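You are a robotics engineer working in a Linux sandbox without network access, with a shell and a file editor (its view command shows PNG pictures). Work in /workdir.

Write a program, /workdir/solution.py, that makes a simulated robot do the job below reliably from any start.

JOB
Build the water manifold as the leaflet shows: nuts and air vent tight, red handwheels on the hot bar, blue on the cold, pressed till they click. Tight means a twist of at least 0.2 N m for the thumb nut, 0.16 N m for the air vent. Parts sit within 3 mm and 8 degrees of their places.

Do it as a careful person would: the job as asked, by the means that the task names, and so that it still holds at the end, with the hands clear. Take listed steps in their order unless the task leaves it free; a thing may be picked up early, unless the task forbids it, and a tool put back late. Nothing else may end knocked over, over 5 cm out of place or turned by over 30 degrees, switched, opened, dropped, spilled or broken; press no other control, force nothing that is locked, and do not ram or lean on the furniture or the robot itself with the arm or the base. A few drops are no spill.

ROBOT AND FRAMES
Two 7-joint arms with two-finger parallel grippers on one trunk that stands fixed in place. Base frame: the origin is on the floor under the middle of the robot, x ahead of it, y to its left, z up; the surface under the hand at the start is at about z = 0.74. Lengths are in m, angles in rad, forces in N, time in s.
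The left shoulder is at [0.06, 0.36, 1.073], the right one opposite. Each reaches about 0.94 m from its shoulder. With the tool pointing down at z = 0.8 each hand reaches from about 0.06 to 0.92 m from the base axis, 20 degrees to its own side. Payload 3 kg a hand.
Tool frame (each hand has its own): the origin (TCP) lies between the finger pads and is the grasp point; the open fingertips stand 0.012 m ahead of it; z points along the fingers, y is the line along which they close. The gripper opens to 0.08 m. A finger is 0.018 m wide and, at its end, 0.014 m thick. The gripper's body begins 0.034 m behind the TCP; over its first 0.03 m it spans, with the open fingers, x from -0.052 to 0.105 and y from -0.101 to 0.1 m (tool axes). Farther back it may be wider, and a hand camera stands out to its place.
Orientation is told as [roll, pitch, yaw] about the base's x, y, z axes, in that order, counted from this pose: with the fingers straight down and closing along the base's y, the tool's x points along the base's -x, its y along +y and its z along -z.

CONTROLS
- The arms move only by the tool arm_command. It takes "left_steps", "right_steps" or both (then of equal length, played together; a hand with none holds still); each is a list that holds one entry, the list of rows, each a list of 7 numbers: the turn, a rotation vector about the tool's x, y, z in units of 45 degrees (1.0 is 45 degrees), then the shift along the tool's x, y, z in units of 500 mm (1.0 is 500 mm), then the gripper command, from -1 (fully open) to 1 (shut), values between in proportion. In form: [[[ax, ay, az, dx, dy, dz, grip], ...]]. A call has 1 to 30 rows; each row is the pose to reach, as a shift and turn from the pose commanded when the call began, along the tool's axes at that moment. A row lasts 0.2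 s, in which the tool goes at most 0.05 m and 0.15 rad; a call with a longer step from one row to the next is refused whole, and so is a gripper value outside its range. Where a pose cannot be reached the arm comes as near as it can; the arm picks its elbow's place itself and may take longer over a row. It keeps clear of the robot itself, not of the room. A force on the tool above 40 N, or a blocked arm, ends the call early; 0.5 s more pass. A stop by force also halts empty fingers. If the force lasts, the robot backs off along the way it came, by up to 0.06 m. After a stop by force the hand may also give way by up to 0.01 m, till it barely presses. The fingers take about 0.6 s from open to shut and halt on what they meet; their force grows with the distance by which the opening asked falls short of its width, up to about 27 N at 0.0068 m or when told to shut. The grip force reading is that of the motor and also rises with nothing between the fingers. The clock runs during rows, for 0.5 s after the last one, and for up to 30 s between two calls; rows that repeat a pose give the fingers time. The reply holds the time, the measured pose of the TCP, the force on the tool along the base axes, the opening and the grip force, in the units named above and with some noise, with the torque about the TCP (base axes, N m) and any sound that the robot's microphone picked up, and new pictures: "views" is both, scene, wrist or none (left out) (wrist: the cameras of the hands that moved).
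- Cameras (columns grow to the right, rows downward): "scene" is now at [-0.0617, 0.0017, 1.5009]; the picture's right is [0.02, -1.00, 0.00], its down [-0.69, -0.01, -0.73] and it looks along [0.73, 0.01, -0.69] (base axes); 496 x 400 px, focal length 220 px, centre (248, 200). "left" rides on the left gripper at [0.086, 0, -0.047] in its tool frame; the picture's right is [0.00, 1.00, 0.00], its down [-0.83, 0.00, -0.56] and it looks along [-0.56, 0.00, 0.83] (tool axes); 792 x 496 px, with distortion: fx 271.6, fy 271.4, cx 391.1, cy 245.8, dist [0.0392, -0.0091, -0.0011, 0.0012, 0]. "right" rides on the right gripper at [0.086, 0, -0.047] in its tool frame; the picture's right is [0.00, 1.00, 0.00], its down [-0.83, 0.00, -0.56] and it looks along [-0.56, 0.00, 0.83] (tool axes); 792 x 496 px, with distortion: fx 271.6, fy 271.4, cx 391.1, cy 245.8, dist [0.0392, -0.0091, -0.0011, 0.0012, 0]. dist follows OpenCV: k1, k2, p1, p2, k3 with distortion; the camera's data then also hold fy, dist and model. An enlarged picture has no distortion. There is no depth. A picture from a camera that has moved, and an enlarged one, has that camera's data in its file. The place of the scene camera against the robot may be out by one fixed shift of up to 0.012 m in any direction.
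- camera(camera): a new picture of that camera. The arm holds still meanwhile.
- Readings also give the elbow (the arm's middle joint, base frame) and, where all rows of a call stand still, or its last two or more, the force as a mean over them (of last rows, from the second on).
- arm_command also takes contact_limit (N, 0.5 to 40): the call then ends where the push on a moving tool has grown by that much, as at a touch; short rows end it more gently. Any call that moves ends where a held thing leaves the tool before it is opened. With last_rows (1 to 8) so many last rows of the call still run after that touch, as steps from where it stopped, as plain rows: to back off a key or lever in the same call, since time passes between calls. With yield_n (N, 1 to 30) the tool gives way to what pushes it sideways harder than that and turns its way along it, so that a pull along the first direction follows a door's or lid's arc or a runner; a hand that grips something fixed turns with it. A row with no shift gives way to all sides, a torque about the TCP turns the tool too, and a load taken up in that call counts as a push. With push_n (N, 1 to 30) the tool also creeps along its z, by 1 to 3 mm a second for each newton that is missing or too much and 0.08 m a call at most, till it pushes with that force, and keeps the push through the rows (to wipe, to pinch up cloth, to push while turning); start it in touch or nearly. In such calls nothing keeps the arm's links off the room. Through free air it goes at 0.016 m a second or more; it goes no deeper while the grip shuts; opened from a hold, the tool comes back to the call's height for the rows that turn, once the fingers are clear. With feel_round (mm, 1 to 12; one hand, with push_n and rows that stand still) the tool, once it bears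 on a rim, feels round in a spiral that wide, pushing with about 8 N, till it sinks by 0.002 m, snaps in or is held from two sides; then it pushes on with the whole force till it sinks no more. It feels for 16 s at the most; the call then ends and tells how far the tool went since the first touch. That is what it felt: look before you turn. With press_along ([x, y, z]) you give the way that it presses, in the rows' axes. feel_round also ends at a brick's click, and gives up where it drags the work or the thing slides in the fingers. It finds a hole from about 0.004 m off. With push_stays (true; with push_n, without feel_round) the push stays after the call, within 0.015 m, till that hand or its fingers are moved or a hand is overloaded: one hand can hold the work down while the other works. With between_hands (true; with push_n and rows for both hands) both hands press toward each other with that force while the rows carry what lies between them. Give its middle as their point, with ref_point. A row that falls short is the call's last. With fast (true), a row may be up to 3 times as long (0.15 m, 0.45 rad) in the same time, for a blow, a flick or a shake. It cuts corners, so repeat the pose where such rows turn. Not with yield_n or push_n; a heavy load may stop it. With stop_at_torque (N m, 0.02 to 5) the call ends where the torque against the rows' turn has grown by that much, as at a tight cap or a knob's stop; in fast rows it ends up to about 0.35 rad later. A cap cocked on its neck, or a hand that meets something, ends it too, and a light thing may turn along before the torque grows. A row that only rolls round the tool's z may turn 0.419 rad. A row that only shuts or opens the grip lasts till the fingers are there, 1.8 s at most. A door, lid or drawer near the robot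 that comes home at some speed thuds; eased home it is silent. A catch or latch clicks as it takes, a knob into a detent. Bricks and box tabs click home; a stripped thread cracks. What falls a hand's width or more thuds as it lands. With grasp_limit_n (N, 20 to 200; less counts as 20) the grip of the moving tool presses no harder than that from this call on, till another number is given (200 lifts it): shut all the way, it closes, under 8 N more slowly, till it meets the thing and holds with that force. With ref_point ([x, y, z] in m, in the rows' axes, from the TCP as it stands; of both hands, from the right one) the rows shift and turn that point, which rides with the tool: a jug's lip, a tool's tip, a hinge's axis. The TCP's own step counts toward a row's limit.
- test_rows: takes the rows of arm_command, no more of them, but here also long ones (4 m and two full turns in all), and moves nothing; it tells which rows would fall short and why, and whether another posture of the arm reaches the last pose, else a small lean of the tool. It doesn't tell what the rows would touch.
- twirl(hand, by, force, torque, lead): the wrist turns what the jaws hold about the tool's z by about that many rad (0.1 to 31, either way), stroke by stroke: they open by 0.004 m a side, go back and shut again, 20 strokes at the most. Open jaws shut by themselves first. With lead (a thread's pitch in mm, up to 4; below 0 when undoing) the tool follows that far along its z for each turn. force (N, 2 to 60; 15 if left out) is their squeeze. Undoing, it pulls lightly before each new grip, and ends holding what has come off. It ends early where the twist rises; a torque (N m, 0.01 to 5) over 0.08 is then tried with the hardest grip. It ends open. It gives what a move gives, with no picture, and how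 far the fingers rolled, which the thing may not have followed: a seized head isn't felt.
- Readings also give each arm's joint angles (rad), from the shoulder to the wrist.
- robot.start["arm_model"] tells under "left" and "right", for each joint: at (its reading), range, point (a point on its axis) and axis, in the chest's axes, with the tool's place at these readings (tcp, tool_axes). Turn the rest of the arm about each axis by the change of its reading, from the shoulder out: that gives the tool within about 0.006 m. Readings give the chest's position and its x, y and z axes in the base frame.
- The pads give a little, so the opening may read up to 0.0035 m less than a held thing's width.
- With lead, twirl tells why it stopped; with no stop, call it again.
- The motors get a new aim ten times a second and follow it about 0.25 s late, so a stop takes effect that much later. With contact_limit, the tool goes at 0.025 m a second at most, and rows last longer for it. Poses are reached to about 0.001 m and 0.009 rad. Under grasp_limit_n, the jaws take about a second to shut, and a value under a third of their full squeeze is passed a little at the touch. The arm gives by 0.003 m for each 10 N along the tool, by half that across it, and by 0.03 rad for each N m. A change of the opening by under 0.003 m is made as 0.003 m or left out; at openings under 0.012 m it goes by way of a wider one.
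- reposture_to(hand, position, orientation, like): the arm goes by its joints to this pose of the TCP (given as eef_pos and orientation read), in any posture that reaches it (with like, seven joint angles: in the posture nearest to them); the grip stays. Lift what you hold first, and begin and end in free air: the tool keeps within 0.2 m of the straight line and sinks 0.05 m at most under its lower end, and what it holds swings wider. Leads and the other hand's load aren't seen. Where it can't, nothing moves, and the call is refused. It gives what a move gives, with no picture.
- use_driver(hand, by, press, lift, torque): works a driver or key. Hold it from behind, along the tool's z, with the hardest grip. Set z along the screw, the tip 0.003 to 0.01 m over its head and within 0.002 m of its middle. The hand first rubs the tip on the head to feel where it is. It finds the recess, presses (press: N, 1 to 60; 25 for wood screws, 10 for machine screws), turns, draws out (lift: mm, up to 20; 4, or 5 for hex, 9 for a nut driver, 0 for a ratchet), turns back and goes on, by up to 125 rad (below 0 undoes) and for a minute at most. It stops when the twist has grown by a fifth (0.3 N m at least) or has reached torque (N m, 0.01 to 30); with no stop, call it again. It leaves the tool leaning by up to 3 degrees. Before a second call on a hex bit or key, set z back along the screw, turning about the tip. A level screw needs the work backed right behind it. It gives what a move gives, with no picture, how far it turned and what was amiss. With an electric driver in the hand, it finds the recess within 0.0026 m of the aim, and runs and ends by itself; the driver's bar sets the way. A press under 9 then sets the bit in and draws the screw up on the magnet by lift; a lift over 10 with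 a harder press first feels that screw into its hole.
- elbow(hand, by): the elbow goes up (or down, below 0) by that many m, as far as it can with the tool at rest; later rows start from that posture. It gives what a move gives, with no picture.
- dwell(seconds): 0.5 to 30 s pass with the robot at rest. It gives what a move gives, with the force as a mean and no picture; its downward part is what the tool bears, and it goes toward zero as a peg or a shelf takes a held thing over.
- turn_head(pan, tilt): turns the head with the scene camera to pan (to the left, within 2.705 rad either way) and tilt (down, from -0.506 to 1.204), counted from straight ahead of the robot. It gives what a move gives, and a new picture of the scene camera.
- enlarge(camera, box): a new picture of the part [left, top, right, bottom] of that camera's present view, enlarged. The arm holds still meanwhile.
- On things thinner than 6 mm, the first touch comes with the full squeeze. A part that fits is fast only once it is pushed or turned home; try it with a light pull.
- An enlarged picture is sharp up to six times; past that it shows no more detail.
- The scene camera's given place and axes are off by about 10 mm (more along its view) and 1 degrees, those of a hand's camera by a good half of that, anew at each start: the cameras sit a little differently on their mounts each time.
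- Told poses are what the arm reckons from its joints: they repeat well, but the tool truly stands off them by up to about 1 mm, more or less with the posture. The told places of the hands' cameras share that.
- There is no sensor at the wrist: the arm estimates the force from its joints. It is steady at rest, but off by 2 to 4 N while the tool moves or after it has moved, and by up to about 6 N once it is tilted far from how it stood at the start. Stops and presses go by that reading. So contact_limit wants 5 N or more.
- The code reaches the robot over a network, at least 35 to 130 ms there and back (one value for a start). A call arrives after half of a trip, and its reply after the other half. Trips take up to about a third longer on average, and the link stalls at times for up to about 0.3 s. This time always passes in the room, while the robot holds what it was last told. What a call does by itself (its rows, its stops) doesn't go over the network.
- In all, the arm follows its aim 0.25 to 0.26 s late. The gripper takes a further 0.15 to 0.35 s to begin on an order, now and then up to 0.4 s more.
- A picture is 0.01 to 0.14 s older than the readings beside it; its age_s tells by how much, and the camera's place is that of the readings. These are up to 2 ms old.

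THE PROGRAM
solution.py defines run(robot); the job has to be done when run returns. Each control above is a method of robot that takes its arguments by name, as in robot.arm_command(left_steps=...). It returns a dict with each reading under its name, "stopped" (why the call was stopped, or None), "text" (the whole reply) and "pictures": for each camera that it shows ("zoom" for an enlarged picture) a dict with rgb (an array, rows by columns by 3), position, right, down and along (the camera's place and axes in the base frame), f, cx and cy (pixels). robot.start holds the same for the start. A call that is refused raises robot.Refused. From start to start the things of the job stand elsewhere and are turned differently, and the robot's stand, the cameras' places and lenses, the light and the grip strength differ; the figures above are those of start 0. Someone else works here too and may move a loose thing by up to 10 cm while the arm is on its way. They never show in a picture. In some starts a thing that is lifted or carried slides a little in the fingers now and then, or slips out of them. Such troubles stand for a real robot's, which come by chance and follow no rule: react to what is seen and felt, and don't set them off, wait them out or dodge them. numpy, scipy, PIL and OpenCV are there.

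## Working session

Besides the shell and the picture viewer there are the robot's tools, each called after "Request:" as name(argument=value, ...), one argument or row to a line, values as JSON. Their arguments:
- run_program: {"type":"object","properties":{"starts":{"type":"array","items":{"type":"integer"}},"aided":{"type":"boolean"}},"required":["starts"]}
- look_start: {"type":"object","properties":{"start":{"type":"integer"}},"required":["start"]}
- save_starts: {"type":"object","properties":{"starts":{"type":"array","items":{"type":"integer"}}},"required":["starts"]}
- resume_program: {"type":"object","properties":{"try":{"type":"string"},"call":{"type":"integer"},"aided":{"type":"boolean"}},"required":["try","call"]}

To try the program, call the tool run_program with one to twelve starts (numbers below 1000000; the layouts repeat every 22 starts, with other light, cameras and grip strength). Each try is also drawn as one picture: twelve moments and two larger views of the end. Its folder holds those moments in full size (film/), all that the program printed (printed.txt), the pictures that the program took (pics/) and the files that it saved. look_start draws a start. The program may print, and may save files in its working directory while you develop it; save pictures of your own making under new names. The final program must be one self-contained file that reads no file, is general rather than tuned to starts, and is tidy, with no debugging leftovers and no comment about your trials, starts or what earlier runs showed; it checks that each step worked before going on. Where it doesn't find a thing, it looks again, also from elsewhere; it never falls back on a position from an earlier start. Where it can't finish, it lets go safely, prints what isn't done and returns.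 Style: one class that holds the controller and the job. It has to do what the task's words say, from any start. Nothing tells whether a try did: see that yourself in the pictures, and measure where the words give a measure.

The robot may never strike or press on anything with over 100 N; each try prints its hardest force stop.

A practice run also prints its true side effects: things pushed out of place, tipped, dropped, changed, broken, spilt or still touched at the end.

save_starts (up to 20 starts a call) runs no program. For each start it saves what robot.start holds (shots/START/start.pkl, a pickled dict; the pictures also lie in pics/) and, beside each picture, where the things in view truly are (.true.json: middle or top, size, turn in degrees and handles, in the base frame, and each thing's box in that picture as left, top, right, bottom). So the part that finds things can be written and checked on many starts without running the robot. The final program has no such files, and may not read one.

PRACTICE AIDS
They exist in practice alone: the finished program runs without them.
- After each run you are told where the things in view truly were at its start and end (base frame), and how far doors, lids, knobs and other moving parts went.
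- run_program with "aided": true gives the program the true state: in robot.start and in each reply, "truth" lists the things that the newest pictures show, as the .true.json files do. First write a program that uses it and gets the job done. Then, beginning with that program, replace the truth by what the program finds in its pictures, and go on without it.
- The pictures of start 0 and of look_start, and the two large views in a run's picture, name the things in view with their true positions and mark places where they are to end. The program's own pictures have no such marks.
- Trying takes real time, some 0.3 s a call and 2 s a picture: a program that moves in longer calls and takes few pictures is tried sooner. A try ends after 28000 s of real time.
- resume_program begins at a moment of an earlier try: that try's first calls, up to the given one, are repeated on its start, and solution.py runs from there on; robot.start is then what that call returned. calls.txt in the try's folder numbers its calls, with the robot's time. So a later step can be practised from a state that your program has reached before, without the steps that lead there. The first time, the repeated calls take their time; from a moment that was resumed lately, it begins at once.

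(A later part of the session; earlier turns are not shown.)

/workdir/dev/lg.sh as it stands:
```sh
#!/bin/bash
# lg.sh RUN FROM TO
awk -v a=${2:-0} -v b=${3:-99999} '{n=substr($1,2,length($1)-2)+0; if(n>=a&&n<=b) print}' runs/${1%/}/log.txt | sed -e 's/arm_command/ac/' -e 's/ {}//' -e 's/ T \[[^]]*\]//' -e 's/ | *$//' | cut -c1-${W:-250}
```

Request:
run_program(
  starts=[1,6,10,15],
  aided=true,
)

```text
start 1: the program ran to its end; ended at 2858 s after 1347 calls; force stops 0; side effects: none; picture: runs/024_start1/film.png
truly, at the start (base frame, m): manifold mounting board middle [0.779, 0.039, 0.782], turned -87.0 degrees; hot manifold bar middle [0.747, 0.268, 0.763], turned 2.0 degrees; valve insert middle [0.839, 0.49, 0.763], turned -116.0 degrees; valve insert middle [0.817, 0.445, 0.763], turned -116.0 degrees; valve insert middle [0.795, 0.4, 0.763], turned -116.0 degrees; cold manifold bar middle [0.759, -0.182, 0.763], turned 2.0 degrees; valve insert middle [0.884, 0.468, 0.763], turned -116.0 degrees; valve insert middle [0.862, 0.423, 0.763], turned -116.0 degrees; valve insert middle [0.84, 0.378, 0.763], turned -116.0 degrees; clamp bar middle [0.723, 0.46, 0.749], turned -9.0 degrees; clamp bar middle [0.633, 0.39, 0.749], turned 26.0 degrees; red handwheel middle [0.843, -0.253, 0.748], turned -93.0 degrees; red handwheel middle [0.704, -0.25, 0.748], turned -116.0 degrees; red handwheel middle [0.869, -0.403, 0.748], turned -85.0 degrees; blue handwheel middle [0.767, -0.259, 0.748], turned -80.0 degrees; blue handwheel middle [0.851, -0.326, 0.748], turned -88.0 degrees
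truly, at the end (base frame, m): manifold mounting board middle [0.705, 0.038, 0.782], turned -89.0 degrees; hot manifold bar middle [0.746, 0.039, 0.787], turned -89.0 degrees; valve insert middle [0.755, 0.056, 0.817], turned -130.0 degrees; valve insert middle [0.756, -0.004, 0.817], turned -132.0 degrees; valve insert middle [0.755, 0.115, 0.817], turned -138.0 degrees; cold manifold bar middle [0.645, 0.038, 0.787], turned -89.0 degrees; valve insert middle [0.655, 0.054, 0.817], turned 35.0 degrees; valve insert middle [0.656, -0.006, 0.817], turned -150.0 degrees; valve insert middle [0.654, 0.114, 0.817], turned -113.0 degrees; clamp bar middle [0.706, -0.051, 0.797], turned -89.0 degrees; clamp bar middle [0.703, 0.159, 0.797], turned -89.0 degrees; red handwheel middle [0.755, 0.056, 0.836], turned -47.0 degrees; red handwheel middle [0.754, 0.116, 0.836], turned 171.0 degrees; red handwheel middle [0.756, -0.004, 0.836], turned -40.0 degrees; blue handwheel middle [0.655, 0.054, 0.836], turned -35.0 degrees; blue handwheel middle [0.655, -0.006, 0.836], turned 121.0 degrees
Trouble: injected drop.
Trouble: injected drop.
Trouble: injected drop.
Trouble: injected drop.
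Trouble: injected drop.
Trouble: the insert is not where it was.
Trouble: the insert is not where it was.
Trouble: injected drop.
Trouble: injected drop.
Trouble: the red wheel is not where it was.
Trouble: injected drop.
Trouble: the blue wheel does not go in.
Trouble: the blue wheel does not go in.
Trouble: the blue wheel does not go in.
Trouble: the blue wheel does not go in.
The manifold is built.

start 6: the program ran to its end; ended at 2138 s after 941 calls; force stops 0; side effects: none; picture: runs/024_start6/film.png
truly, at the start (base frame, m): manifold mounting board middle [0.757, 0.048, 0.782], turned -95.0 degrees; hot manifold bar middle [0.735, 0.296, 0.763], turned 3.0 degrees; valve insert middle [0.826, 0.485, 0.763], turned -79.0 degrees; valve insert middle [0.835, 0.436, 0.763], turned -79.0 degrees; valve insert middle [0.845, 0.387, 0.763], turned -79.0 degrees; cold manifold bar middle [0.729, -0.19, 0.763], turned -1.0 degrees; valve insert middle [0.875, 0.494, 0.763], turned -79.0 degrees; valve insert middle [0.884, 0.445, 0.763], turned -79.0 degrees; valve insert middle [0.894, 0.396, 0.763], turned -79.0 degrees; clamp bar middle [0.755, 0.472, 0.749], turned -11.0 degrees; clamp bar middle [0.621, 0.426, 0.749], turned -3.0 degrees; red handwheel middle [0.832, -0.258, 0.748], turned -98.0 degrees; red handwheel middle [0.772, -0.315, 0.748], turned -77.0 degrees; red handwheel middle [0.828, -0.403, 0.748], turned -75.0 degrees; blue handwheel middle [0.766, -0.262, 0.748], turned -92.0 degrees; blue handwheel middle [0.92, -0.295, 0.748], turned -107.0 degrees
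truly, at the end (base frame, m): manifold mounting board middle [0.703, 0.051, 0.782], turned -90.0 degrees; hot manifold bar middle [0.744, 0.051, 0.787], turned -90.0 degrees; valve insert middle [0.754, 0.128, 0.817], turned -180.0 degrees; valve insert middle [0.753, 0.067, 0.817], turned -120.0 degrees; valve insert middle [0.754, 0.007, 0.817], turned -105.0 degrees; cold manifold bar middle [0.644, 0.051, 0.787], turned -90.0 degrees; valve insert middle [0.653, 0.128, 0.817], turned -135.0 degrees; valve insert middle [0.654, 0.067, 0.817], turned 141.0 degrees; valve insert middle [0.654, 0.007, 0.817], turned -120.0 degrees; clamp bar middle [0.703, -0.038, 0.797], turned -90.0 degrees; clamp bar middle [0.703, 0.172, 0.797], turned -90.0 degrees; red handwheel middle [0.753, 0.068, 0.836], turned -53.0 degrees; red handwheel middle [0.936, -0.165, 0.748], turned -109.0 degrees; red handwheel middle [0.753, 0.128, 0.836], turned -45.0 degrees; blue handwheel middle [0.766, -0.262, 0.748], turned -92.0 degrees; blue handwheel middle [0.92, -0.295, 0.748], turned -107.0 degrees
Trouble: injected drop.
Trouble: the left hand was stopped on its way (stopped in row 4 (left hand): the held thing left the tool; the commanded pose is now the measured one).
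Trouble: injected drop.
Trouble: injected drop.
Trouble: injected drop.
Trouble: injected drop.
Trouble: injected drop.
Trouble: injected drop.
Trouble: no hand can bring the right red handwheel to its place.
Trouble: no hand can bring the right red handwheel to its place.
Trouble: no hand can bring the right red handwheel to its place.
Trouble: no hand can bring the right red handwheel to its place.
Trouble: no hand can bring the right red handwheel to its place.
Trouble: no hand can bring the right red handwheel to its place.
Trouble: no hand can bring the right red handwheel to its place.
Stopped, since it keeps going wrong. Not done: right red handwheel, left blue handwheel, middle blue handwheel, right blue handwheel.

start 10: the program ran to its end; ended at 2633 s after 1017 calls; force stops 0; side effects: manifold vent on the floor; picture: runs/024_start10/film.png
truly, at the start (base frame, m): manifold mounting board middle [0.709, 0.054, 0.782], turned -81.0 degrees; hot manifold bar middle [0.759, 0.288, 0.763], turned 2.0 degrees; valve insert middle [0.805, 0.466, 0.763], turned -74.0 degrees; valve insert middle [0.819, 0.418, 0.763], turned -74.0 degrees; valve insert middle [0.833, 0.37, 0.763], turned -74.0 degrees; cold manifold bar middle [0.788, -0.185, 0.763], turned -2.0 degrees; valve insert middle [0.853, 0.48, 0.763], turned -74.0 degrees; valve insert middle [0.867, 0.432, 0.763], turned -74.0 degrees; valve insert middle [0.881, 0.384, 0.763], turned -74.0 degrees; clamp bar middle [0.709, 0.434, 0.749], turned 1.0 degrees; clamp bar middle [0.634, 0.451, 0.749], turned 6.0 degrees; red handwheel middle [0.892, -0.279, 0.748], turned -80.0 degrees; red handwheel middle [0.78, -0.314, 0.748], turned -89.0 degrees; red handwheel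 middle [0.935, -0.377, 0.748], turned -73.0 degrees; blue handwheel middle [0.698, -0.254, 0.748], turned -83.0 degrees; blue handwheel middle [0.841, -0.252, 0.748], turned -92.0 degrees
truly, at the end (base frame, m): manifold mounting board middle [0.692, 0.043, 0.782], turned -87.0 degrees; hot manifold bar middle [0.733, 0.044, 0.787], turned -87.0 degrees; valve insert middle [0.805, 0.466, 0.763], turned -74.0 degrees; valve insert middle [0.819, 0.418, 0.763], turned -74.0 degrees; valve insert middle [0.833, 0.37, 0.763], turned -74.0 degrees; cold manifold bar middle [0.632, 0.04, 0.787], turned -87.0 degrees; valve insert middle [0.853, 0.48, 0.763], turned -74.0 degrees; valve insert middle [0.867, 0.432, 0.763], turned -74.0 degrees; valve insert middle [0.881, 0.384, 0.763], turned -74.0 degrees; clamp bar middle [0.696, -0.046, 0.797], turned -87.0 degrees; clamp bar middle [0.685, 0.163, 0.797], turned -87.0 degrees; red handwheel middle [0.892, -0.279, 0.748], turned -80.0 degrees; red handwheel middle [0.78, -0.314, 0.748], turned -89.0 degrees; red handwheel middle [0.935, -0.377, 0.748], turned -73.0 degrees; blue handwheel middle [0.698, -0.254, 0.748], turned -83.0 degrees; blue handwheel middle [0.841, -0.252, 0.748], turned -92.0 degrees
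Trouble: the hot bar is not seen between the fingers.
Trouble: the hot bar is not where it was.
Trouble: injected drop.
Trouble: injected drop.
Trouble: injected drop.
Trouble: no hand can bring the air vent to its place.
Trouble: no hand can bring the air vent to its place.
Trouble: no hand can bring the air vent to its place.
Trouble: the vent is not between the fingers.
Trouble: no vent is to be seen.
Trouble: the vent is not where it was.
Stopped, since it keeps going wrong. Not done: air vent, left hot insert, middle hot insert, right hot insert, left cold insert, middle cold insert, right cold insert, left red handwheel, middle red handwheel, right red handwheel, left blue handwheel, middle blue handwheel, right blue handwheel.

start 15: the program ran to its end; ended at 1949 s after 752 calls; force stops 0; side effects: none; picture: runs/024_start15/film.png
truly, at the start (base frame, m): manifold mounting board middle [0.714, 0.058, 0.782], turned -79.0 degrees; hot manifold bar middle [0.73, 0.299, 0.763], turned -2.0 degrees; valve insert middle [0.807, 0.507, 0.763], turned -93.0 degrees; valve insert middle [0.805, 0.457, 0.763], turned -93.0 degrees; valve insert middle [0.802, 0.407, 0.763], turned -93.0 degrees; cold manifold bar middle [0.746, -0.184, 0.763], turned -1.0 degrees; valve insert middle [0.857, 0.504, 0.763], turned -93.0 degrees; valve insert middle [0.855, 0.454, 0.763], turned -93.0 degrees; valve insert middle [0.852, 0.404, 0.763], turned -93.0 degrees; clamp bar middle [0.711, 0.445, 0.749], turned -3.0 degrees; clamp bar middle [0.616, 0.425, 0.749], turned -3.0 degrees; red handwheel middle [0.934, -0.259, 0.748], turned -65.0 degrees; red handwheel middle [0.843, -0.25, 0.748], turned -111.0 degrees; red handwheel middle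 [0.767, -0.436, 0.748], turned -106.0 degrees; blue handwheel middle [0.771, -0.282, 0.748], turned -82.0 degrees; blue handwheel middle [0.882, -0.348, 0.748], turned -96.0 degrees
truly, at the end (base frame, m): manifold mounting board middle [0.696, 0.054, 0.782], turned -84.0 degrees; hot manifold bar middle [0.737, 0.059, 0.787], turned -84.0 degrees; valve insert middle [0.738, 0.136, 0.817], turned 19.0 degrees; valve insert middle [0.805, 0.457, 0.763], turned -93.0 degrees; valve insert middle [0.648, 0.488, 0.751], turned -84.0 degrees; cold manifold bar middle [0.637, 0.047, 0.787], turned -84.0 degrees; valve insert middle [0.857, 0.504, 0.763], turned -93.0 degrees; valve insert middle [0.855, 0.454, 0.763], turned -93.0 degrees; valve insert middle [0.852, 0.404, 0.763], turned -93.0 degrees; clamp bar middle [0.705, -0.035, 0.797], turned -84.0 degrees; clamp bar middle [0.683, 0.175, 0.797], turned -84.0 degrees; red handwheel middle [0.934, -0.259, 0.748], turned -65.0 degrees; red handwheel middle [0.843, -0.25, 0.748], turned -111.0 degrees; red handwheel middle [0.767, -0.436, 0.748], turned -106.0 degrees; blue handwheel middle [0.771, -0.282, 0.748], turned -82.0 degrees; blue handwheel middle [0.882, -0.348, 0.748], turned -96.0 degrees
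Trouble: injected drop.
Trouble: injected drop.
Trouble: injected drop.
Trouble: the insert is not where it was.
Trouble: the insert is not where it was.
Trouble: the fingers met something on the way down to the insert.
Trouble: the insert is not where it was.
Trouble: the insert is not where it was.
Trouble: the insert is not where it was.
Trouble: the insert is not where it was.
Stopped, since it keeps going wrong. Not done: middle hot insert, right hot insert, left cold insert, middle cold insert, right cold insert, left red handwheel, middle red handwheel, right red handwheel, left blue handwheel, middle blue handwheel, right blue handwheel.
```

```bash
cd /workdir; F='TROUBLE|DROP|recognised|> plan|TRUTH|strays|> enter|fit insert'; W=200 dev/lg.sh 024_start15 | grep -E "$F" | awk '/hot insert/{f=1} f' | sed -e 's/TRUTH \[\(.*\)\]$/TRUTH \1/' | cut -c1-170 | grep -v -E "TRUTH|strays" | head -90
```

```text
[347] > plan left hot insert left grip 0 [0.8024 0.4073 0.7424] (0.0, 0.4) (0.0, 0.42) cost 0.2 LAST
[351]   fit insert [0.8016 0.4069 0.7431] d [-0.77 -0.36  0.72] turn [0. 0. 0.] sup 0.99
[353]   fit insert [0.8016 0.4068 0.7419] d [-0.   -0.19 -0.49] turn [0. 0. 0.] sup 0.81
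[356]   fit insert [0.8006 0.4055 0.7411] d [-1.36 -0.81 -1.3 ] turn [ 0.003 -0.005 -0.   ] sup 0.75
[356]   fit insert [0.8005 0.4055 0.741 ] d [-1.42 -0.85 -1.36] turn [ 0.003 -0.006 -0.   ] sup 0.75
[358] DROP insert 2 18
[359] TROUBLE injected drop
[371]   recognised insert [0.8023 0.4057 0.7609] [0. 0. 1.] foot 0.0 sup 0.86
[371] > plan left hot insert left grip 52 [0.8023 0.4057 0.74  ] (0.0, 0.46) (0.0, 0.34) cost 0.2 [0.68  0.472 0.74 ]
[373]   fit insert [0.8019 0.4056 0.7403] d [-0.44 -0.08  0.28] turn [0. 0. 0.] sup 0.96
[375]   fit insert [0.8012 0.4047 0.7405] d [-0.72 -0.91  0.53] turn [0. 0. 0.] sup 0.78
[378]   fit insert [0.8003 0.4056 0.7411] d [-1.13 -0.78  1.09] turn [-0.003  0.005  0.   ] sup 0.76
[378]   fit insert [0.8005 0.4057 0.741 ] d [-0.93 -0.67  1.04] turn [ 0.003 -0.004 -0.   ] sup 0.74
[381]   fit insert [0.6798 0.4714 0.7524] d [ 0.32  0.11 -0.74] turn [ 0.011 -0.019  0.   ] sup 0.93
[381]   fit insert [0.6798 0.4714 0.7524] d [ 0.32  0.1  -0.75] turn [ 0.011 -0.018  0.   ] sup 0.91
[391]   recognised insert [0.8075 0.5066 0.7609] [0. 0. 1.] foot 0.0 sup 0.84
[391] > plan left hot insert left grip 52 [0.8075 0.5066 0.74  ] (0.0, 0.33) (0.0, 0.3) cost 0.0 [0.632 0.488 0.74 ]
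[393]   fit insert [0.8071 0.5069 0.7405] d [-0.36  0.28  0.48] turn [0. 0. 0.] sup 0.86
[395]   fit insert [0.8062 0.5057 0.7402] d [-0.92 -1.2   0.24] turn [0. 0. 0.] sup 0.73
[398]   fit insert [0.8058 0.5058 0.7409] d [-1.37 -0.96  0.93] turn [ 0.003 -0.006  0.   ] sup 0.73
[398]   fit insert [0.8058 0.5058 0.7409] d [-1.36 -0.96  0.91] turn [ 0.004 -0.007  0.   ] sup 0.73
[401]   fit insert [0.6314 0.4884 0.7531] d [-0.14 -0.22 -0.92] turn [ 0.006 -0.011  0.   ] sup 0.83
[401]   fit insert [0.6312 0.4882 0.7528] d [-0.36 -0.38 -1.21] turn [ 0.013 -0.023  0.   ] sup 0.93
[411]   recognised insert [0.6815 0.5664 0.7513] [ 0.97 -0.26  0.  ] foot 0.0 sup 0.67
[417]   recognised insert [0.6568 0.4624 0.7611] [-0.36 -0.16  0.92] foot 0.0 sup 0.31
[423]   recognised insert [0.9401 0.2129 0.7812] [-0.43 -0.9   0.03] foot 29.7 sup 0.5
[423] > plan left hot insert left grip 17 [0.6618 0.5714 0.7513] (0.63, 2.56) (0.63, 0.45) cost 19.2 [0.7101 0.5647 0.7513]
[425]   fit insert [0.663  0.5715 0.7514] d [1.25 0.06 0.07] turn [ 0.    -0.    -0.005] sup 0.72
[427]   fit insert [0.6623 0.5716 0.7514] d [-0.74  0.15  0.09] turn [-0. -0. -0.] sup 0.6
[430]   fit insert [0.6636 0.5718 0.7483] d [ 0.47  0.   -3.03] turn [-0.003 -0.012 -0.   ] sup 0.71
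[430]   fit insert [0.6638 0.5719 0.7477] d [ 0.69  0.09 -3.6 ] turn [-0.005 -0.018 -0.   ] sup 0.76
[433]   fit insert [0.7109 0.5657 0.7672] d [1.02 0.86 0.4 ] turn [-0.  0. -0.] sup 0.74
[433]   fit insert [0.7096 0.564  0.7627] d [-0.3  -0.83 -4.03] turn [-0.008  0.009 -0.   ] sup 0.71
[443]   recognised insert [0.698  0.546  0.7515] [-0.73 -0.68 -0.04] foot 0.0 sup 0.63
[449]   recognised insert [0.8509 0.5031 0.7888] [0. 0. 1.] foot 27.9 sup 0.11
[455]   recognised insert [0.8036 0.4569 0.7776] [ 0.09 -0.01  1.  ] foot 16.4 sup 0.38
[455] > plan left hot insert left grip 23 [0.712  0.5588 0.7524] (0.2, 0.47) (0.16, -0.29) cost 22.9 [0.7169 0.552  0.7513]
[457]   fit insert [0.7118 0.559  0.7524] d [-0.16  0.21 -0.04] turn [ 0.    -0.    -0.007] sup 0.66
[459]   fit insert [0.7122 0.5588 0.7529] d [ 0.39 -0.16  0.5 ] turn [-0.  0.  0.] sup 0.85
[462]   fit insert [0.7123 0.5595 0.7534] d [0.5  0.49 1.01] turn [ 0.013 -0.014  0.   ] sup 0.9
[462]   fit insert [0.7123 0.5595 0.7535] d [0.5  0.5  1.02] turn [ 0.012 -0.014  0.   ] sup 0.9
[465]   fit insert [0.7174 0.5526 0.7658] d [ 0.59 -0.02  0.78] turn [ 0.    -0.013  0.   ] sup 0.91
[465]   fit insert [0.7174 0.5526 0.7657] d [ 0.55 -0.02  0.66] turn [ 0.    -0.005  0.   ] sup 0.92
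[475]   recognised insert [0.6954 0.5522 0.7513] [-1.   -0.01  0.  ] foot 0.0 sup 0.71
[481]   recognised insert [0.8492 0.5037 0.7915] [0. 0. 1.] foot 30.6 sup 0.13
[487]   recognised insert [0.8064 0.4586 0.802 ] [ 0. -0. -1.] foot 41.1 sup 0.11
[487] > plan left hot insert left grip 51 [0.7163 0.5523 0.7513] (0.77, -0.29) (-0.65, 0.28) cost 17.1 [0.696 0.52  0.74 ]
[490]   fit insert [0.7165 0.5519 0.7514] d [ 0.23 -0.49  0.13] turn [-0.     0.    -0.001] sup 0.8
[492]   fit insert [0.7168 0.552  0.7513] d [0.27 0.12 0.01] turn [ 0.     0.    -0.002] sup 0.72
[495]   fit insert [0.7166 0.5521 0.7512] d [ 0.16 -0.22 -0.15] turn [-0.     0.015 -0.   ] sup 0.74
[495]   fit insert [0.7166 0.5521 0.7511] d [ 0.14 -0.22 -0.18] turn [-0.    0.02 -0.  ] sup 0.74
[498]   fit insert [0.6969 0.5213 0.7559] d [1.54 0.78 1.37] turn [-0.005  0.009  0.   ] sup 0.84
[498]   fit insert [0.6976 0.5216 0.7557] d [2.2  1.15 1.2 ] turn [ 0.013 -0.023 -0.   ] sup 0.81
[508]   recognised insert [0.6966 0.5199 0.7609] [0. 0. 1.] foot 0.0 sup 0.92
[508] > plan left hot insert left grip 0 [0.6966 0.5199 0.74  ] (0.0, 0.24) (0.0, 0.42) cost 0.2 LAST
[513]   fit insert [0.6967 0.5198 0.7408] d [ 0.06 -0.1   0.85] turn [0. 0. 0.] sup 1.0
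[515]   fit insert [0.6971 0.5198 0.7403] d [ 0.39 -0.    0.31] turn [0. 0. 0.] sup 0.92
[518]   fit insert [0.6961 0.5199 0.7396] d [-0.36 -0.28 -0.42] turn [ 0.009 -0.018  0.   ] sup 0.91
[518]   fit insert [0.6959 0.5198 0.7394] d [-0.55 -0.39 -0.58] turn [ 0.012 -0.022  0.   ] sup 0.93
[522]   fit insert [0.7373 0.1354 0.8159] d [-0.15 -0.1  -0.22] turn [ 0.002 -0.017 -0.   ] sup 0.89
[522]   fit insert [0.7371 0.1353 0.8157] d [-0.32 -0.12 -0.4 ] turn [ 0.003 -0.026 -0.   ] sup 0.95
[526] > enter left hot insert 8.6
[548] > plan middle hot insert left grip 0 [0.6563 0.4615 0.7399] (0.0, 0.36) (0.0, 0.24) cost 0.1 LAST
[552]   fit insert [0.6518 0.4598 0.7399] d [-4.55 -1.66 -0.02] turn [0. 0. 0.] sup 0.19
[552] TROUBLE the insert is not where it was
[563]   recognised insert [0.6498 0.4616 0.7514] [-1.   -0.08  0.02] foot 0.0 sup 0.7
[569]   recognised insert [0.9418 0.2305 0.7809] [-0.47 -0.88 -0.  ] foot 29.6 sup 0.46
[574]   recognised insert [0.8495 0.5037 0.7817] [0.03 0.01 1.  ] foot 20.7 sup 0.26
[574] > plan middle hot insert left grip 52 [0.6704 0.4633 0.751 ] (0.0, 0.35) (0.0, 0.31) cost 0.1 [0.648 0.488 0.74 ]
[576]   fit insert [0.6702 0.4632 0.751 ] d [-0.25 -0.09 -0.05] turn [0. 0. 0.] sup 0.79
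[578]   fit insert [0.6704 0.463  0.7511] d [ 0.21 -0.24  0.12] turn [-0.    -0.    -0.005] sup 0.82
[581]   fit insert [0.6502 0.4622 0.7404] d [0.51 1.03 0.38] turn [ 0.02  -0.034  0.   ] sup 0.3
[581]   fit insert [0.65   0.4625 0.7404] d [0.32 1.29 0.36] turn [ 0.024 -0.04   0.   ] sup 0.31
[584]   fit insert [0.6486 0.4886 0.7539] d [0.58 1.01 0.34] turn [ 0.02  -0.035  0.   ] sup 0.34
[584]   fit insert [0.6479 0.4887 0.7535] d [-0.15  1.13 -0.12] turn [ 0.034 -0.058  0.   ] sup 0.37
[594]   recognised insert [0.6512 0.4885 0.7537] [-0.91 -0.1   0.41] foot 0.0 sup 0.41
[600]   recognised insert [0.9415 0.2161 0.7795] [ 1.   -0.    0.03] foot 28.0 sup 0.42
[605]   recognised insert [0.8529 0.4541 0.7773] [ 0.15 -0.03  0.99] foot 15.9 sup 0.33
[605] > plan middle hot insert left grip 0 [0.6554 0.4873 0.74  ] (0.0, 0.31) (0.0, 0.24) cost 0.1 LAST
[610]   fit insert [0.6528 0.4895 0.74  ] d [-2.57  2.26 -0.  ] turn [0. 0. 0.] sup 0.23
[610] TROUBLE the insert is not where it was
[621]   recognised insert [0.6482 0.4883 0.7513] [-0.99 -0.11  0.  ] foot 0.0 sup 0.62
[627]   recognised insert [0.9415 0.2115 0.78  ] [-0.39 -0.88  0.27] foot 27.6 sup 0.47
[632]   recognised insert [0.8058 0.4543 0.8086] [0. 0. 1.] foot 47.7 sup 0.12
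[632] > plan middle hot insert left grip 51 [0.6687 0.4904 0.7513] (0.77, -0.11) (-0.65, 0.3) cost 16.7 [0.68  0.504 0.74 ]
[635]   fit insert [0.6691 0.4903 0.7515] d [ 0.43 -0.16  0.16] turn [ 0.     0.    -0.004] sup 0.79
[637]   fit insert [0.6692 0.4901 0.7514] d [ 0.06 -0.16  0.15] turn [ 0.     0.    -0.001] sup 0.81
[638] TROUBLE the fingers met something on the way down to the insert
[651]   recognised insert [0.6484 0.4882 0.7514] [-0.99 -0.11  0.02] foot 0.0 sup 0.62
[657]   recognised insert [0.8511 0.5042 0.7851] [-0.27  0.    0.96] foot 23.6 sup 0.11
```

```bash
cd /workdir && wc -l src/*.py && cat src/core.py
```

```text
   95 src/arm.py
  346 src/core.py
   78 src/debug.py
  254 src/find.py
  196 src/m1.py
   97 src/m2.py
  109 src/m3.py
  212 src/m4.py
  207 src/plan.py
 1594 total
import functools
import itertools
from types import SimpleNamespace

import cv2
import numpy as np
from scipy.optimize import least_squares
from scipy.spatial import ConvexHull
from scipy.spatial.transform import Rotation

MM = 0.001
X, Y, Z = np.eye(3)


# ---------------------------------------------------------------- frames

def turn(vector):
    return Rotation.from_rotvec(vector).as_matrix()


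def frame(position=(0, 0, 0), axes=np.eye(3)):
    result = np.eye(4)
    result[:3, :3], result[:3, 3] = axes, position
    return result


def carry(pose, points):
    """Points of a frame, told in the frame in which its pose is given."""
    return np.asarray(points, float) @ pose[:3, :3].T + pose[:3, 3]


def inverse(pose):
    return frame(-pose[:3, :3].T @ pose[:3, 3], pose[:3, :3].T)


def spun(pose, vector):
    """A pose turned about its own axes."""
    return pose @ frame(axes=turn(vector))


def gap(pose, other):
    """How far apart two poses are, seen from above."""
    return np.linalg.norm((pose - other)[:2, 3])


def unit(vector):
    return vector / (np.linalg.norm(vector, axis=-1, keepdims=True) + 1e-12)


# ---------------------------------------------------------------- shapes

def ring(radius, z, x=0.0, y=0.0):
    angles = np.linspace(0, 2 * np.pi, 40, endpoint=False)
    return np.c_[x + radius * np.cos(angles), y + radius * np.sin(angles), np.full(40, z)]


def lathe(profile, x=0.0, y=0.0):
    return np.vstack([ring(radius, z, x, y) for radius, z in profile])


def block(xs, ys, zs, bevel=0.0):
    corners = np.array(list(itertools.product(xs, ys, zs)), float)
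    if not bevel:
        return corners
    inward = np.sign(corners.mean(0) - corners) * bevel
    return np.vstack([corners + inward * (1 - axis) for axis in np.eye(3)])


def oblong(xs, ys, z):
    return np.array([[xs[i], ys[j], z] for i, j in ((0, 0), (1, 0), (1, 1), (0, 1))], float)


def shape(solids, marks=()):
    """Convex solids and closed lines on them (holes, labels), all given in mm."""
    solids = [solid * MM for solid in solids]
    faces = [np.unique(ConvexHull(solid).equations.round(7), axis=0) for solid in solids]
    return SimpleNamespace(solids=solids, faces=faces, marks=[mark * MM for mark in marks],
                           corners=np.vstack(solids))


def board_shape():
    solids = [block((-153.5, 186.5), (-92, 92), (3, 12), 1)]
    for y in (-50, 50):
        for x in (-105, 105):
            xs = (x - 10.9, x + 10.9)
            solids.append(block(xs, (y - 22.4, y + 22.4), (12, 22)))
            solids += [np.vstack([block(xs, (y + way * 16.4, y + way * 22.4), (22, 37)),
                                  oblong(xs, (y + way * 19.4, y + way * 22.4), 41.8)]) for way in (-1, 1)]
        for x, way in ((-136.1, -1), (169.1, 1)):
            ys = (y - 11.8, y + 11.8)
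            solids.append(np.vstack([block((x, x + way * 6.1), ys, (12, 34)),
                                     oblong((x + way * 3, x + way * 6.1), ys, 37.8)]))
    solids += [lathe([(3.9, 12), (3.9, 83), (3, 84)], x) for x in (-105, 105)]
    return shape(solids, [oblong((-80, 80), (38 * way, 62 * way), 12.05) for way in (1, -1)])


def bar_shape(nipple):
    solids = [block((-134.9, 167.9), (-15.9, 15.9), (0, 31.8), 1.2)]
    marks = [oblong((x - 2.7, x + 2.7), (-15, 15), 31.9) for x in (-86, 86)]
    for x in (-60, 0, 60):
        solids.append(lathe([(13.3, 31.8), (13.3, 45.4), (12.8, 45.9)], x))
        solids.append(lathe([(7, -34.9), (7, -15.9)], x, 16)[:, [0, 2, 1]])
        marks.append(ring(9.6, 45.9, x))
    if nipple:
        solids.append(lathe([(5.8, 31.8), (5.8, 43), (4.8, 44)], 150))
    return shape(solids, marks)


def fingers_shape(opening):
    solids = []
    for way in (-1, 1):
        pad, shank, root = (way * (opening / MM / 2 + np.array(span)) for span in ((0, 14), (6, 14), (10, 34)))
        solids.append(np.vstack([block((-9, 9), pad, (-6, 9)), oblong((-6.5, 6.5), pad, 11.5)]))
        solids.append(np.vstack([oblong((-9, 9), shank, -6), oblong((-11, 11), root, -34)]))
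    return shape(solids)


# The gripper's body, cable box and camera, in the tool frame.
PALM = shape([np.vstack([oblong((-22, 22), (-101, 101), -34), block((-32, 32), (-101, 101), (-100, -64))]),
              block((-52, -30), (-22, 22), (-78, -34)), block((66, 105), (-22, 22), (-72, -34))])
WHEEL = shape([lathe([(16, 0), (16.45, 0.5), (16.45, 14.8), (14, 17)])], [ring(4.4, 0)])
SHAPES = {
    "board": board_shape(),
    "hot bar": bar_shape(True),
    "cold bar": bar_shape(False),
    "clamp": shape([block((-72.4, 72.4), (-12, 12), (8, 18))]
                   + [block((66.6 * way, 73.1 * way), (-12, 12), (0, 8)) for way in (-1, 1)], [ring(4.7, 18)]),
    "nut": shape([lathe([(12.9, 3.6), (13.5, 4.2), (13.5, 13.3), (12.9, 13.9)]), lathe([(8.5, 0), (8.5, 3.6)])],
                 [ring(4.4, 13.9), ring(4.4, 0)]),
    "vent": shape([lathe([(13.45, 0), (13.95, 0.5), (13.95, 36.9), (10.9, 40)]),
                   lathe([(4.9, 40), (4.9, 47), (3.9, 48)])]),
    "insert": shape([lathe([(10.8, 13), (11.3, 13.5), (11.3, 25.3), (10.6, 26)]),
                     lathe([(4, 26), (4, 40.8), (3, 41.8)]), lathe([(6.8, 0), (7.8, 1), (7.8, 13)])]),
    "holder": shape([block((-75, 75), (-50, 50), (0, 15))]),
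    "stud": shape([lathe([(3.9, 66), (3.9, 83), (3, 84)])]),
    "port": shape([lathe([(13.3, 56), (13.3, 69.5), (12.8, 70)])], [ring(9.6, 70)]),
    "nipple": shape([lathe([(5.8, 56), (5.8, 67), (4.8, 68)])]),
    "red wheel": WHEEL,
    "blue wheel": WHEEL,
}
ROUND = ("nut", "vent", "insert", "red wheel", "blue wheel", "stud", "port", "nipple")
UPRIGHT, LYING, INVERTED = (turn(angle * Y) for angle in (0, np.pi / 2, np.pi))


def thing(kind, pose, fallen=False):
    return SimpleNamespace(kind=kind, pose=pose, fallen=fallen)


def screens(things):
    """These things, as what may hide another from a camera."""
    return [(SHAPES[each.kind], each.pose, 0.0) for each in things]


def extent(kind):
    return np.ptp(SHAPES[kind].corners, axis=0).max()


def middle_of(kind, pose):
    corners = carry(pose, SHAPES[kind].corners)
    return (corners.min(0) + corners.max(0)) / 2


def footing(kind, pose):
    """The point under the middle of a thing, level with its lowest part."""
    return np.r_[middle_of(kind, pose)[:2], carry(pose, SHAPES[kind].corners)[:, 2].min()]


def surroundings(kind, pose, margin):
    corners = carry(pose, SHAPES[kind].corners)
    return np.vstack([corners + margin * way for way in (X, -X, Y, -Y)])


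def resting(kind, axes, place):
    """The pose of a thing that rests on this place, turned as given."""
    return frame(place - footing(kind, frame(axes=axes)), axes)


def skin(solids, spacing):
    """Points all over the surfaces of these solids."""
    points = []
    for solid in solids:
        for corners in solid[ConvexHull(solid).simplices]:
            count = int(np.ptp(corners, axis=0).max() / spacing) + 1
            shares = [(i, j, count - i - j) for i in range(count + 1) for j in range(count + 1 - i)]
            points.append(np.array(shares) @ corners / count)
    grain = spacing / 6
    return np.unique((np.vstack(points) / grain).round(), axis=0) * grain


# ---------------------------------------------------------------- pictures

def make_view(picture, camera):
    """A picture without distortion, with the pose of its camera."""
    rgb = picture["rgb"]
    lens = np.array([[picture["f"], 0, picture["cx"] - 0.5],
                     [0, picture.get("fy", picture["f"]), picture["cy"] - 0.5], [0, 0, 1]])
    if picture.get("dist") is not None:
        rgb = cv2.undistort(rgb, lens, np.asarray(picture["dist"], float))
    red, green, blue = np.log(rgb.astype(np.float32) + 14).transpose(2, 0, 1)
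    tint = np.dstack([(red + green + blue) / 3, red - green, green - blue])
    return SimpleNamespace(rgb=rgb, tint=tint, lens=lens, camera=camera, eye=camera[:3, 3],
                           blockers=[])


def project(view, points):
    seen = carry(inverse(view.camera), points) @ view.lens.T
    return seen[..., :2] / np.maximum(seen[..., 2:], 0.005)


def sight(view, pixels, height):
    """Where the rays through these pixels pass the given height."""
    pixels = np.asarray(pixels, float)
    rays = np.concatenate([pixels, np.ones_like(pixels[..., :1])], -1)
    rays = rays @ np.linalg.inv(view.lens).T @ view.camera[:3, :3].T
    return view.eye + rays * (height - view.eye[2]) / rays[..., 2:]


def in_picture(view, pixels, margin=2):
    rows, columns = view.rgb.shape[:2]
    return np.all((pixels > margin) & (pixels < [columns - margin, rows - margin]), axis=-1)


def sample(image, pixels):
    return cv2.remap(image, pixels.astype(np.float32), None, cv2.INTER_LINEAR,
                     borderMode=cv2.BORDER_REPLICATE)


def hidden(eye, points, body, pose, slack):
    """Which points the body, shrunk by slack, hides from the eye."""
    eye, points = carry(inverse(pose), eye), carry(inverse(pose), points)
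    result = np.zeros(len(points), bool)
    for faces in body.faces:
        start = faces[:, :3] @ eye + faces[:, 3] + slack
        change = (points - eye) @ faces[:, :3].T
        cross = -start / np.where(np.abs(change) < 1e-12, 1e-12, change)
        enter = np.where(change < 0, cross, 0).max(1)
        leave = np.where(change >= 0, cross, 1).min(1)
        result |= np.maximum(enter, 0) < np.minimum(leave, 1)
    return result


def outline(view, body, pose, blockers=()):
    """Points on those edges of a body that the view shows, and the edges' directions."""
    loops = [carry(pose, mark) for mark in body.marks]
    for solid in body.solids:
        corners = carry(pose, solid)
        rim = cv2.convexHull(project(view, corners).astype(np.float32), returnPoints=False)
        loops.append(corners[rim[:, 0]])
    starts = np.vstack(loops)
    sides = np.vstack([np.roll(loop, -1, 0) - loop for loop in loops])
    lengths = np.linalg.norm(sides, axis=1) + 1e-12
    ends = np.cumsum(lengths)
    count = int(np.clip(ends[-1] / (0.7 * MM), 200, 3000))
    along = (np.arange(count) + 0.5) * ends[-1] / count
    which = np.searchsorted(ends, along)
    points = starts[which] + sides[which] * (1 - (ends[which] - along) / lengths[which])[:, None]
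    shown = np.flatnonzero(in_picture(view, project(view, points), 4))
    shown = shown[::len(shown) // 1200 + 1]
    for other, place, margin in [(body, pose, -0.12 * MM), *view.blockers, *blockers]:
        shown = shown[~hidden(view.eye, points[shown], other, place, -margin)]
    return points[shown], unit(sides[which[shown]])


def edge_profiles(view, points, directions, span):
    """Edge strength across each model edge, out to span (m) on either side."""
    pixels = project(view, points)
    along = unit(project(view, points + 0.1 * MM * directions) - pixels)
    across = along[:, ::-1] * [1, -1]
    scale = view.lens[0, 0] / np.median(carry(inverse(view.camera), points)[:, 2])
    step = max(0.6, span * scale / 16)
    reach = max(8, int(np.ceil(span * scale / step))) + 2
    smooth = cv2.GaussianBlur(view.tint, (0, 0), max(0.9, 0.8 * step))
    line = pixels[:, None] + np.arange(-reach, reach + 1)[:, None] * step * across[:, None]
    stride = max(1.2, 0.25 * MM * scale)
    profile = np.mean([sample(smooth, line + k * stride * along[:, None]) for k in range(-2, 3)], 0)
    strength = np.linalg.norm(profile[:, 2:] - profile[:, :-2], axis=2) / min(step, 1.2)
    return SimpleNamespace(pixels=pixels, across=across, strength=strength, step=step,
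                           middle=reach - 1, scale=scale)


def edge_offsets(edges, span):
    """Offset (px) and weight of the clearest edge near each model point."""
    strength, rows = edges.strength, np.arange(len(edges.strength))
    offsets = (np.arange(strength.shape[1]) - edges.middle) * edges.step
    width = 0.6 * max(span * edges.scale, 2.5)
    crest = (strength[:, 1:-1] >= strength[:, :-2]) & (strength[:, 1:-1] > strength[:, 2:])
    merit = crest * strength[:, 1:-1] * np.exp(-0.5 * (offsets[1:-1] / width) ** 2)
    best = merit.argmax(1) + 1
    before, peak, after = (strength[rows, best + k] for k in (-1, 0, 1))
    between = np.clip(0.5 * (after - before) / np.maximum(2 * peak - before - after, 1e-6), -1, 1)
    contrast = (peak - np.quantile(strength, 0.25, axis=1)) * (merit.max(1) > 0)
    return offsets[best] + between * edges.step, np.clip((contrast - 0.012) / 0.04, 0, 1)


def fit(views, body, pose, slack, blockers=(), pivot=None):
    """Lays a body's edges onto the pictures' edges.

    slack tells how far the pose may be off, as shifts along and turns about the pivot's axes.
    Gives the pose and the least share of its edges that a picture bears out."""
    pivot = frame(pose[:3, 3]) if pivot is None else pivot
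    slack, held = np.array(slack, float), inverse(pivot) @ pose

    def posed(amounts):
        return pivot @ frame(amounts[:3] * slack[:3], turn(amounts[3:] * slack[3:])) @ held

    def measure(amounts, span=None):
        found, place = [], posed(amounts)
        nudged = [posed(amounts + 0.01 * way) @ inverse(place) for way in np.eye(6)]
        for view in views:
            points, directions = outline(view, body, place, blockers)
            if len(points) < 25:
                continue
            edges = edge_profiles(view, points, directions, span or MM)
            moved = np.array([project(view, carry(nudge, points)) for nudge in nudged]) - edges.pixels
            edges.slopes = 100 * (moved * edges.across).sum(2).T
            found.append(edges)
        return found

    amounts = np.zeros(6)
    first = measure(amounts)
    if not first:
        return pose, 0.0
    doubt = max(np.sqrt((edges.slopes ** 2).sum(1).mean()) / edges.scale for edges in first)
    trials = np.random.default_rng(0).uniform(-2, 2, (2500, 6))
    spread = 1.0
    while doubt * spread > 0.5 * MM:
        merit = -0.004 * ((amounts + spread * trials) ** 2).sum(1)
        for edges in measure(amounts, 2.5 * doubt * spread):
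            few = np.arange(0, len(edges.pixels), len(edges.pixels) // 250 + 1)
            places = np.rint(spread * trials @ edges.slopes[few].T / edges.step).astype(int) + edges.middle
            clear = np.pad(edges.strength[few], ((0, 0), (1, 1)))
            clear = clear / (clear + 0.1)
            merit += clear[np.arange(len(few)), np.clip(places + 1, 0, clear.shape[1] - 1)].mean(1)
        amounts = amounts + spread * trials[merit.argmax()]
        spread /= 3
    for span in (1.0 * MM, 0.7 * MM, 0.5 * MM, 0.4 * MM):
        matrix, vector, shares = np.eye(6), -amounts, []
        for edges in measure(amounts, span):
            offsets, weights = edge_offsets(edges, span)
            near = max(0.3 * MM * edges.scale, 1.2)
            shares.append(np.mean(weights * (np.abs(offsets) < near)))
            weights = weights / (1 + (offsets / near) ** 2) ** 2 * 40 / len(offsets) / (0.4 * near) ** 2
            matrix = matrix + edges.slopes.T * weights @ edges.slopes
            vector = vector + edges.slopes.T @ (weights * offsets)
        amounts = amounts + np.linalg.solve(matrix, vector)
    return posed(amounts), min(shares, default=0.0)
```

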